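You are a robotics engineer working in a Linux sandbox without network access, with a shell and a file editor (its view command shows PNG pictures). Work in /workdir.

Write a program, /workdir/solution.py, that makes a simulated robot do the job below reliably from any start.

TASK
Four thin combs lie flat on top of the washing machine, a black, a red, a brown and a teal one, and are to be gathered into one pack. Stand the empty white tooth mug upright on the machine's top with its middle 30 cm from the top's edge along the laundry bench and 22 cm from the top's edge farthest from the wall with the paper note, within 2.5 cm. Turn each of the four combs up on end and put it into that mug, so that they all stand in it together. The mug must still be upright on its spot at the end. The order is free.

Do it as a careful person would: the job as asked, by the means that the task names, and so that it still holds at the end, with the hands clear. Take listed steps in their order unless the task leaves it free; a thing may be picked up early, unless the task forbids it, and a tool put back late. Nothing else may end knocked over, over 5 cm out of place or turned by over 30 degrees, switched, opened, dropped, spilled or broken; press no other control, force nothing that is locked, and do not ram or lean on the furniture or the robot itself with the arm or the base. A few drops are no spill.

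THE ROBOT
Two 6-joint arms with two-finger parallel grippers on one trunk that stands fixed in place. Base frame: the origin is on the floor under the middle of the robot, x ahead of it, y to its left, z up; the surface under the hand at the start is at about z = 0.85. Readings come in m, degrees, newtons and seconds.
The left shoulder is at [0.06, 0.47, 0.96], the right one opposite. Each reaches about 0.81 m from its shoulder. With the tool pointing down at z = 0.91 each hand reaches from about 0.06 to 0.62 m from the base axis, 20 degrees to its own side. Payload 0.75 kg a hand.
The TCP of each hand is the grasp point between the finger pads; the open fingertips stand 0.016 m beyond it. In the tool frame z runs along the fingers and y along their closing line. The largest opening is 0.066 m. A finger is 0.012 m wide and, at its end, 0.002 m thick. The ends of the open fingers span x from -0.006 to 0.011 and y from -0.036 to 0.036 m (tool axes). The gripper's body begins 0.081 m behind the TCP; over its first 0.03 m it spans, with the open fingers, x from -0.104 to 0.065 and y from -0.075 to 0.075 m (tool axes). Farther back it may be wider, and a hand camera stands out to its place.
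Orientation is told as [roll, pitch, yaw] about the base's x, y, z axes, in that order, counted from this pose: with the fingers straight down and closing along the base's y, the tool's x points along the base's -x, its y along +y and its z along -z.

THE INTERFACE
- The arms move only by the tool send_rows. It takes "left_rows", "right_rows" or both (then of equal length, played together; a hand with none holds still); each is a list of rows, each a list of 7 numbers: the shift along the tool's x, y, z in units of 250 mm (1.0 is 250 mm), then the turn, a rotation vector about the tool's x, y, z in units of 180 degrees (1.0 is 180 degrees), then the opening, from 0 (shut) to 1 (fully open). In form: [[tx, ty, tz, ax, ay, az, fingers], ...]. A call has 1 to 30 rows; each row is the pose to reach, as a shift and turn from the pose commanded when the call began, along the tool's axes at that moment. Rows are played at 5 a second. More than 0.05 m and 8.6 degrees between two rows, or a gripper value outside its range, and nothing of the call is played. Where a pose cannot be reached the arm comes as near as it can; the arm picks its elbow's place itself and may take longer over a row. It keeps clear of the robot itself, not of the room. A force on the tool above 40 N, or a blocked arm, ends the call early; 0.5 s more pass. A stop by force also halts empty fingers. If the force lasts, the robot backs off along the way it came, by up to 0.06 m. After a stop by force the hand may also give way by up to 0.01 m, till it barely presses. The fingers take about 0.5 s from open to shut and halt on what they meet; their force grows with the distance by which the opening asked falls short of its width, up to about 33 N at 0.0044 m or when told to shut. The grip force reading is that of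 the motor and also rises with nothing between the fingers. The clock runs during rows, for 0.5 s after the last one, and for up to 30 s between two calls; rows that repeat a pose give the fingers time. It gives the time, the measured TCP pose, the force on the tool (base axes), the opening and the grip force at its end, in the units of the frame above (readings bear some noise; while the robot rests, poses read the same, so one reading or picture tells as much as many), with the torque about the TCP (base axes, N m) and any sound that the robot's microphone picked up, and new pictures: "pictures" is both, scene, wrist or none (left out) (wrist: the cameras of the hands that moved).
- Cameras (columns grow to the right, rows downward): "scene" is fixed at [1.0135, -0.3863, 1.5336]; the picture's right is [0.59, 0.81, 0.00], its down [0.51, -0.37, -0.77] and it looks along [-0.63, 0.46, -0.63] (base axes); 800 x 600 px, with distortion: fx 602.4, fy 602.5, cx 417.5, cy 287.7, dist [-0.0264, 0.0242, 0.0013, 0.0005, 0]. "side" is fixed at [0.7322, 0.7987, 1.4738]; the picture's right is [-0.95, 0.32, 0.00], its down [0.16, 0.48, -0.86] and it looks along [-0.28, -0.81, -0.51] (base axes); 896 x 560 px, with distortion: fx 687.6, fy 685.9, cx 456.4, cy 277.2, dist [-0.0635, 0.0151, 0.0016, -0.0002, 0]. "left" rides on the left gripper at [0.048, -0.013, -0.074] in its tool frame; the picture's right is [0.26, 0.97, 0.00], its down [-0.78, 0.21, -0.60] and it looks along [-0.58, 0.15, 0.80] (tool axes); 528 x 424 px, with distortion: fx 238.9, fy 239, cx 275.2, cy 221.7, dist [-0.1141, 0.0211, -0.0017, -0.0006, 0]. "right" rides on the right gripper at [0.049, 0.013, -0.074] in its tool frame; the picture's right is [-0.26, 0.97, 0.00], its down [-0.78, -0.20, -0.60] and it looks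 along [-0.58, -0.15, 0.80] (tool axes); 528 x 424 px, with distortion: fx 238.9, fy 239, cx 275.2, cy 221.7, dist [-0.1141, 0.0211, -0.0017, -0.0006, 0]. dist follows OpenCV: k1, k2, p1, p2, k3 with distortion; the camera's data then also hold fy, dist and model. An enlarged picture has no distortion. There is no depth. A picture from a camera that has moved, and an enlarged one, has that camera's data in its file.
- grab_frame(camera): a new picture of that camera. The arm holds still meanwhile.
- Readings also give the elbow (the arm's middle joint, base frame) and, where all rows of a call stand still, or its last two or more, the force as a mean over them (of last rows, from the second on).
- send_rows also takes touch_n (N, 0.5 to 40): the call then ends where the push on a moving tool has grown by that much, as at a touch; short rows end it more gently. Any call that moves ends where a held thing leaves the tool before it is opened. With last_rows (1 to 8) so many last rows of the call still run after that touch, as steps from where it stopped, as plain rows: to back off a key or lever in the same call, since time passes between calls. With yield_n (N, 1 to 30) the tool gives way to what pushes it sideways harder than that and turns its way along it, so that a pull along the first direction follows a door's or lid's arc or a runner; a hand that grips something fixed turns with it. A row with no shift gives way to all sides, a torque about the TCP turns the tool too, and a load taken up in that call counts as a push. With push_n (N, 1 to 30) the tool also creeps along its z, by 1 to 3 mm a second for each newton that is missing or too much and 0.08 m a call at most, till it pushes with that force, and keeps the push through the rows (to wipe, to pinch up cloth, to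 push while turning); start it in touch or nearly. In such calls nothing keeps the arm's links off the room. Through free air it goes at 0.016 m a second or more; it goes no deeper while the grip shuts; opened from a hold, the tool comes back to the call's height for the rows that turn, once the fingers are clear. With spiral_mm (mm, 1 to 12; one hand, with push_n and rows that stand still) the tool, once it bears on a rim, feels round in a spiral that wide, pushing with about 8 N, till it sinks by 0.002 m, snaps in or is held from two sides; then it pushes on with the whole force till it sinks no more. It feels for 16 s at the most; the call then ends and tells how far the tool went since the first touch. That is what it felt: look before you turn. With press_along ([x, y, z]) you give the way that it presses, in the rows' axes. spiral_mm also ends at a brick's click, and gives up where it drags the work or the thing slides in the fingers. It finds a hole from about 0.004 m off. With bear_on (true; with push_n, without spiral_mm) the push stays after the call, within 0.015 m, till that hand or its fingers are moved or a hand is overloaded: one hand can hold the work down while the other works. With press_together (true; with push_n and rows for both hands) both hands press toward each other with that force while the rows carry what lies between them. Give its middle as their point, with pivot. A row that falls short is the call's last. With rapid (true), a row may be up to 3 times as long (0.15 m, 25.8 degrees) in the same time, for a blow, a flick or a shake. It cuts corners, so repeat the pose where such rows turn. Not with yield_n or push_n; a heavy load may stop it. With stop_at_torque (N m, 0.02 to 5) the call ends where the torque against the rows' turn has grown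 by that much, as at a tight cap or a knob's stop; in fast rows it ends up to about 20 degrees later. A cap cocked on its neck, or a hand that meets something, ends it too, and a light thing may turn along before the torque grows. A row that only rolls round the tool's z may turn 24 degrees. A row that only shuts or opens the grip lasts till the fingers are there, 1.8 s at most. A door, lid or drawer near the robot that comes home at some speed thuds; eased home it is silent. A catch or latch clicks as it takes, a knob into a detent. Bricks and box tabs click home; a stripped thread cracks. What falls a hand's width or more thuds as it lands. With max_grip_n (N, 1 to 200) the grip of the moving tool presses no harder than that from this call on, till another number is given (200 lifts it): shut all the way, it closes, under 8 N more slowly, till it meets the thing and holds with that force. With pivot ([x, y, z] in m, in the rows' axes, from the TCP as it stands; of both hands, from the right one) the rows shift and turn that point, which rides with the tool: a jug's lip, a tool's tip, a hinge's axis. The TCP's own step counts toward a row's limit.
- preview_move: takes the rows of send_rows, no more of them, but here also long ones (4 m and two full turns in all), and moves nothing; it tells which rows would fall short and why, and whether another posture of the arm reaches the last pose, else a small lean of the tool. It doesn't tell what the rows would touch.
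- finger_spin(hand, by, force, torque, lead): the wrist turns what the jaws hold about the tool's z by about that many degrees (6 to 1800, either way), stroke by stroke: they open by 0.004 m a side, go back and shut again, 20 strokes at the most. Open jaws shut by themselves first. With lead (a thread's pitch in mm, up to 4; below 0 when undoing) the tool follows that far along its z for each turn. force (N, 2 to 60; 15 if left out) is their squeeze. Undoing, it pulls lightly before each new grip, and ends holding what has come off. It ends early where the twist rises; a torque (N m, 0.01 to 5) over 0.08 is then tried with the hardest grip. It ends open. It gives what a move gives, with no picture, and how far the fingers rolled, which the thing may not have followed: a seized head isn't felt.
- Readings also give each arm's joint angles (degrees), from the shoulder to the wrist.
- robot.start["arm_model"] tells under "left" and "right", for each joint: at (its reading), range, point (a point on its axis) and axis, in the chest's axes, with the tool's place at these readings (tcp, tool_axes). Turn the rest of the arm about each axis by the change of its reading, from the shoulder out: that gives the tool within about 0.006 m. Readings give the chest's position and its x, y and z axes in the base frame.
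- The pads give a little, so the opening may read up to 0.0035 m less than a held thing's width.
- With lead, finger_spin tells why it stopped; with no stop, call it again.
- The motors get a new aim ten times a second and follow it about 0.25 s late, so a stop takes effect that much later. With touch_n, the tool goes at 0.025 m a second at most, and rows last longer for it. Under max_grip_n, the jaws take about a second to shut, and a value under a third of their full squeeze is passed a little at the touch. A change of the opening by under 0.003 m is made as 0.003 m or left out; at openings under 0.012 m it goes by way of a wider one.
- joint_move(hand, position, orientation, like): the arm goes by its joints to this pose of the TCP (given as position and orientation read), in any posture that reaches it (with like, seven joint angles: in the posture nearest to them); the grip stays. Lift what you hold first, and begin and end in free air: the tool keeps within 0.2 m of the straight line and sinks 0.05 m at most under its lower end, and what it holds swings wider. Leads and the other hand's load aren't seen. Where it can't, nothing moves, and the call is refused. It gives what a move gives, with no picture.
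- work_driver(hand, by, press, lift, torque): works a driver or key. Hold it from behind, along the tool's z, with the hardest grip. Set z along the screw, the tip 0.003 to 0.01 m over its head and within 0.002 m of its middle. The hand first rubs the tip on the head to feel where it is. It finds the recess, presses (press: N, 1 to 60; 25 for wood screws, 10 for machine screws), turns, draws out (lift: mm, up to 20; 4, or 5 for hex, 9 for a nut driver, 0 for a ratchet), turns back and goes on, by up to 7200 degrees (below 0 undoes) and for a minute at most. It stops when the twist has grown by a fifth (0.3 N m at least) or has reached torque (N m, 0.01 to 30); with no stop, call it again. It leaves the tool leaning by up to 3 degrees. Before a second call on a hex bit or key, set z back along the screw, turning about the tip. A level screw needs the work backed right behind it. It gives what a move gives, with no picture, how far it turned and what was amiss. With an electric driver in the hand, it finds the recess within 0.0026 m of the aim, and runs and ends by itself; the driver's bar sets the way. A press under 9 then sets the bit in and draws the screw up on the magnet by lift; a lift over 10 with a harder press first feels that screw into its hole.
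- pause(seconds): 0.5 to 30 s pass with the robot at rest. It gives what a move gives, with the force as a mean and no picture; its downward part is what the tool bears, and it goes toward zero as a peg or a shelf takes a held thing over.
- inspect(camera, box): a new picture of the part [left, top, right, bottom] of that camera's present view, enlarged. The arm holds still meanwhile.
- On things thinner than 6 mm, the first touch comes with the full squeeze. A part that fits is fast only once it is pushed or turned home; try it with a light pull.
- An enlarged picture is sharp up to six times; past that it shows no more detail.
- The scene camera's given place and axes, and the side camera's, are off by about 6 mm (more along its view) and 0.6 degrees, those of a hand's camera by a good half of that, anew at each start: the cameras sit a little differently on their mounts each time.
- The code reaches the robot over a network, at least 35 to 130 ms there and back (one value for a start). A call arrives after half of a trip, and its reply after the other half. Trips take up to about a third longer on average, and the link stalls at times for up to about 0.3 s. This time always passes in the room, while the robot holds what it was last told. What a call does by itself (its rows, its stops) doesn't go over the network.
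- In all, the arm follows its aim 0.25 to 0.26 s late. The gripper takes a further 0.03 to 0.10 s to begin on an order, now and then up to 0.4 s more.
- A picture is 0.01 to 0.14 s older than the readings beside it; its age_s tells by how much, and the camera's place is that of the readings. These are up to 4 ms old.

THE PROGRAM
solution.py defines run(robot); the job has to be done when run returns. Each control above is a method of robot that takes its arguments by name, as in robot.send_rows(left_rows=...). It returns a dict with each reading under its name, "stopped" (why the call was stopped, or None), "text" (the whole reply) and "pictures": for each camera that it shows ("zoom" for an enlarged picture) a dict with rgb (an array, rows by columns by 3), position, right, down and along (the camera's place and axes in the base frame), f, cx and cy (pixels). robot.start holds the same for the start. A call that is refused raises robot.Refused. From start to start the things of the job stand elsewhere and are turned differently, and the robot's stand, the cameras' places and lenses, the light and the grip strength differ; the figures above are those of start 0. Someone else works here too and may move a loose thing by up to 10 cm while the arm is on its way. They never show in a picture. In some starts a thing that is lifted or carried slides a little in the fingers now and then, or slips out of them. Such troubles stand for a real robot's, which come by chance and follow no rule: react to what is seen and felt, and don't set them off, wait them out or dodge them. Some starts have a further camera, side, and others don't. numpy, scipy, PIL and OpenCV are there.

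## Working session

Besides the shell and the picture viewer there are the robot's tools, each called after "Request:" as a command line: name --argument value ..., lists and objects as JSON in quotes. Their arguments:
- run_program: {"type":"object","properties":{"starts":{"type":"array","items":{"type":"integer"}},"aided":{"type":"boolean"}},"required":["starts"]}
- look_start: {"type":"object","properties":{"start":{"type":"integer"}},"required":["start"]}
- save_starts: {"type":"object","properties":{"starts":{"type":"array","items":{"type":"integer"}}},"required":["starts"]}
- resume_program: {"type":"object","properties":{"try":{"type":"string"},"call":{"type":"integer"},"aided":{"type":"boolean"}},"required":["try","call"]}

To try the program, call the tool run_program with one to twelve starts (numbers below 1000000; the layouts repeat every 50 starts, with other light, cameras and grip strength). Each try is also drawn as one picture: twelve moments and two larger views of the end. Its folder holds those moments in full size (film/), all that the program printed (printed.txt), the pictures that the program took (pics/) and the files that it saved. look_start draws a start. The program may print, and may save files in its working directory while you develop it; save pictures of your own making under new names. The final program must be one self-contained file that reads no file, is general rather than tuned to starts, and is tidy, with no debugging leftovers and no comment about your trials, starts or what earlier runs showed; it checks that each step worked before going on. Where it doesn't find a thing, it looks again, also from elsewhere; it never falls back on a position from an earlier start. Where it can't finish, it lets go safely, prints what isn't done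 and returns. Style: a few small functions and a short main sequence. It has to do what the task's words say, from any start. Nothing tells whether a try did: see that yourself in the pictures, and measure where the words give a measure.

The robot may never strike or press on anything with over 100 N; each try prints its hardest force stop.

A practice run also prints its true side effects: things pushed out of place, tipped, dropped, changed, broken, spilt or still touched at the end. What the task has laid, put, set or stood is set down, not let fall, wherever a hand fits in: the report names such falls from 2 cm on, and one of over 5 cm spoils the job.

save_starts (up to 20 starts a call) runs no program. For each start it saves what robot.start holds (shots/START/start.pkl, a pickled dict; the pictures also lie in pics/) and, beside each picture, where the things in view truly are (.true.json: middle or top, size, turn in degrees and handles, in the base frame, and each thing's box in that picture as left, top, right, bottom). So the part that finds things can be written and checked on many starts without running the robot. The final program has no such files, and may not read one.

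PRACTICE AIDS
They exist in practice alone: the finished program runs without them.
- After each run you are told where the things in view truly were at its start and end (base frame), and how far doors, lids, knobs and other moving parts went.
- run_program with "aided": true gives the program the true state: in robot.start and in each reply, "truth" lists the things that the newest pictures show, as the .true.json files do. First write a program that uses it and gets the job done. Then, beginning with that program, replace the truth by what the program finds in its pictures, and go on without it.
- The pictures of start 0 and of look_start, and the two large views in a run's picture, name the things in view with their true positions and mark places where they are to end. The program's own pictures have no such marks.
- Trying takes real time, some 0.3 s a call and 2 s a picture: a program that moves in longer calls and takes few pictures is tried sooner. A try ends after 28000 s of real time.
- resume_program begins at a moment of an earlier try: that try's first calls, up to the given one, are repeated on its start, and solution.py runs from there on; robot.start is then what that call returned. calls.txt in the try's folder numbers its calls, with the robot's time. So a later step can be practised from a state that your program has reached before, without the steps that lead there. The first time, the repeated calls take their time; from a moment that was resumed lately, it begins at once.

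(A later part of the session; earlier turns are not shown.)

View /workdir/view/a.png

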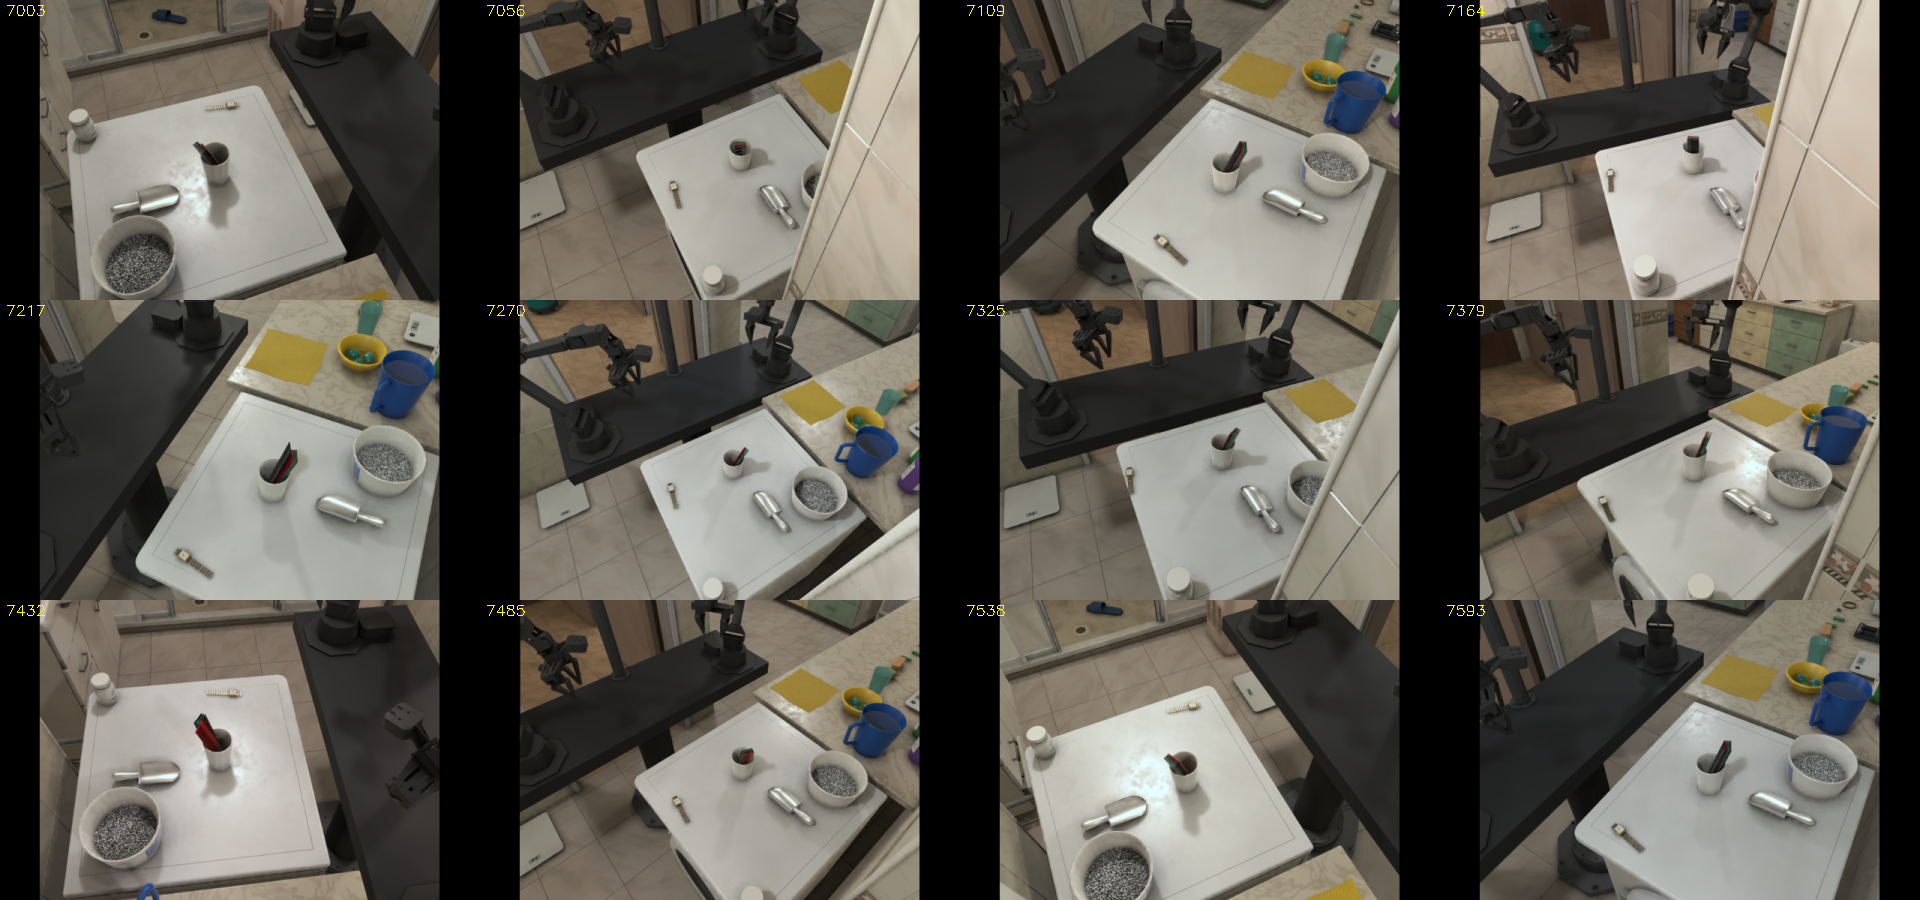

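View /workdir/view/b.png

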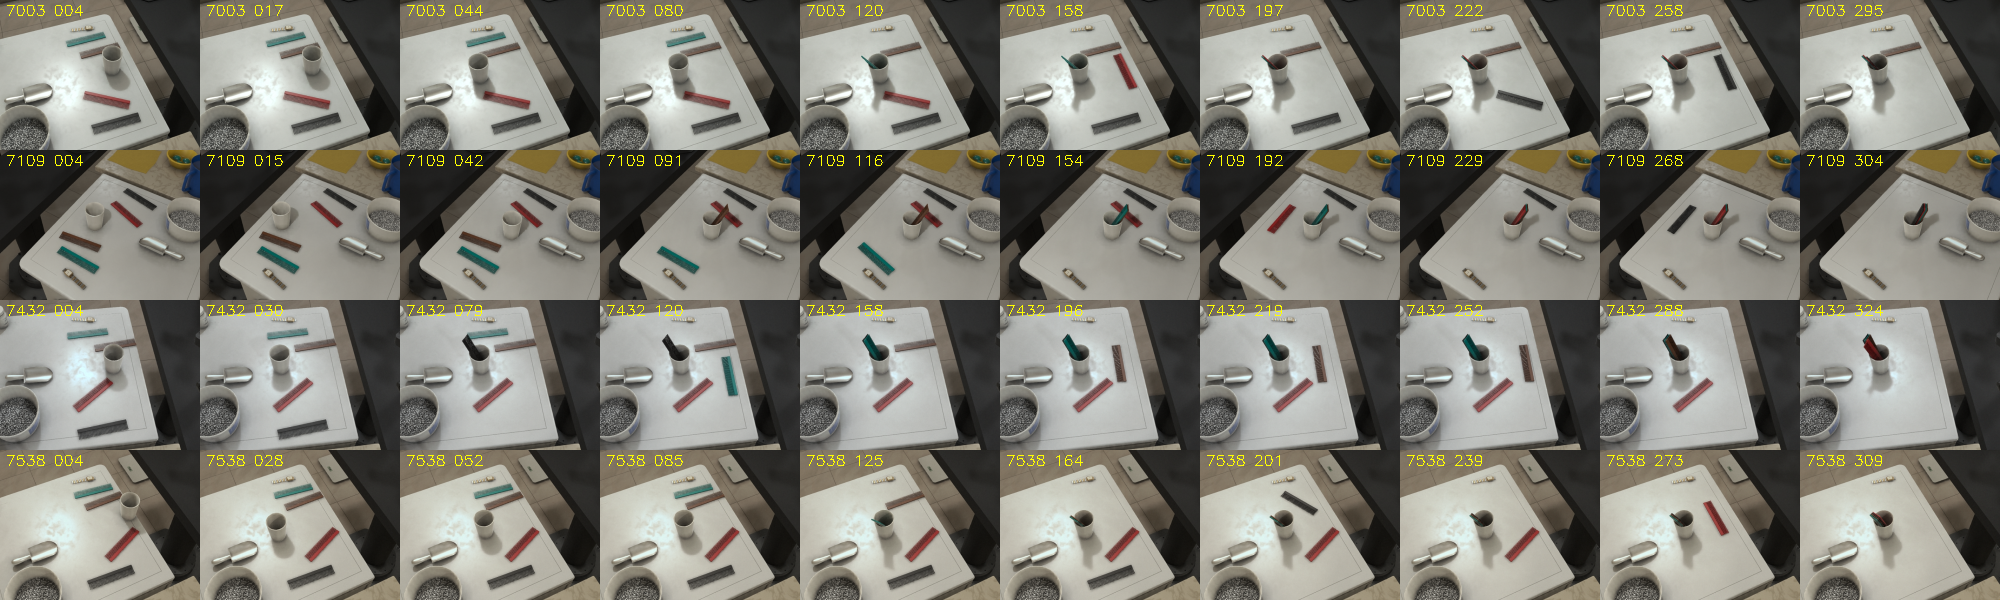

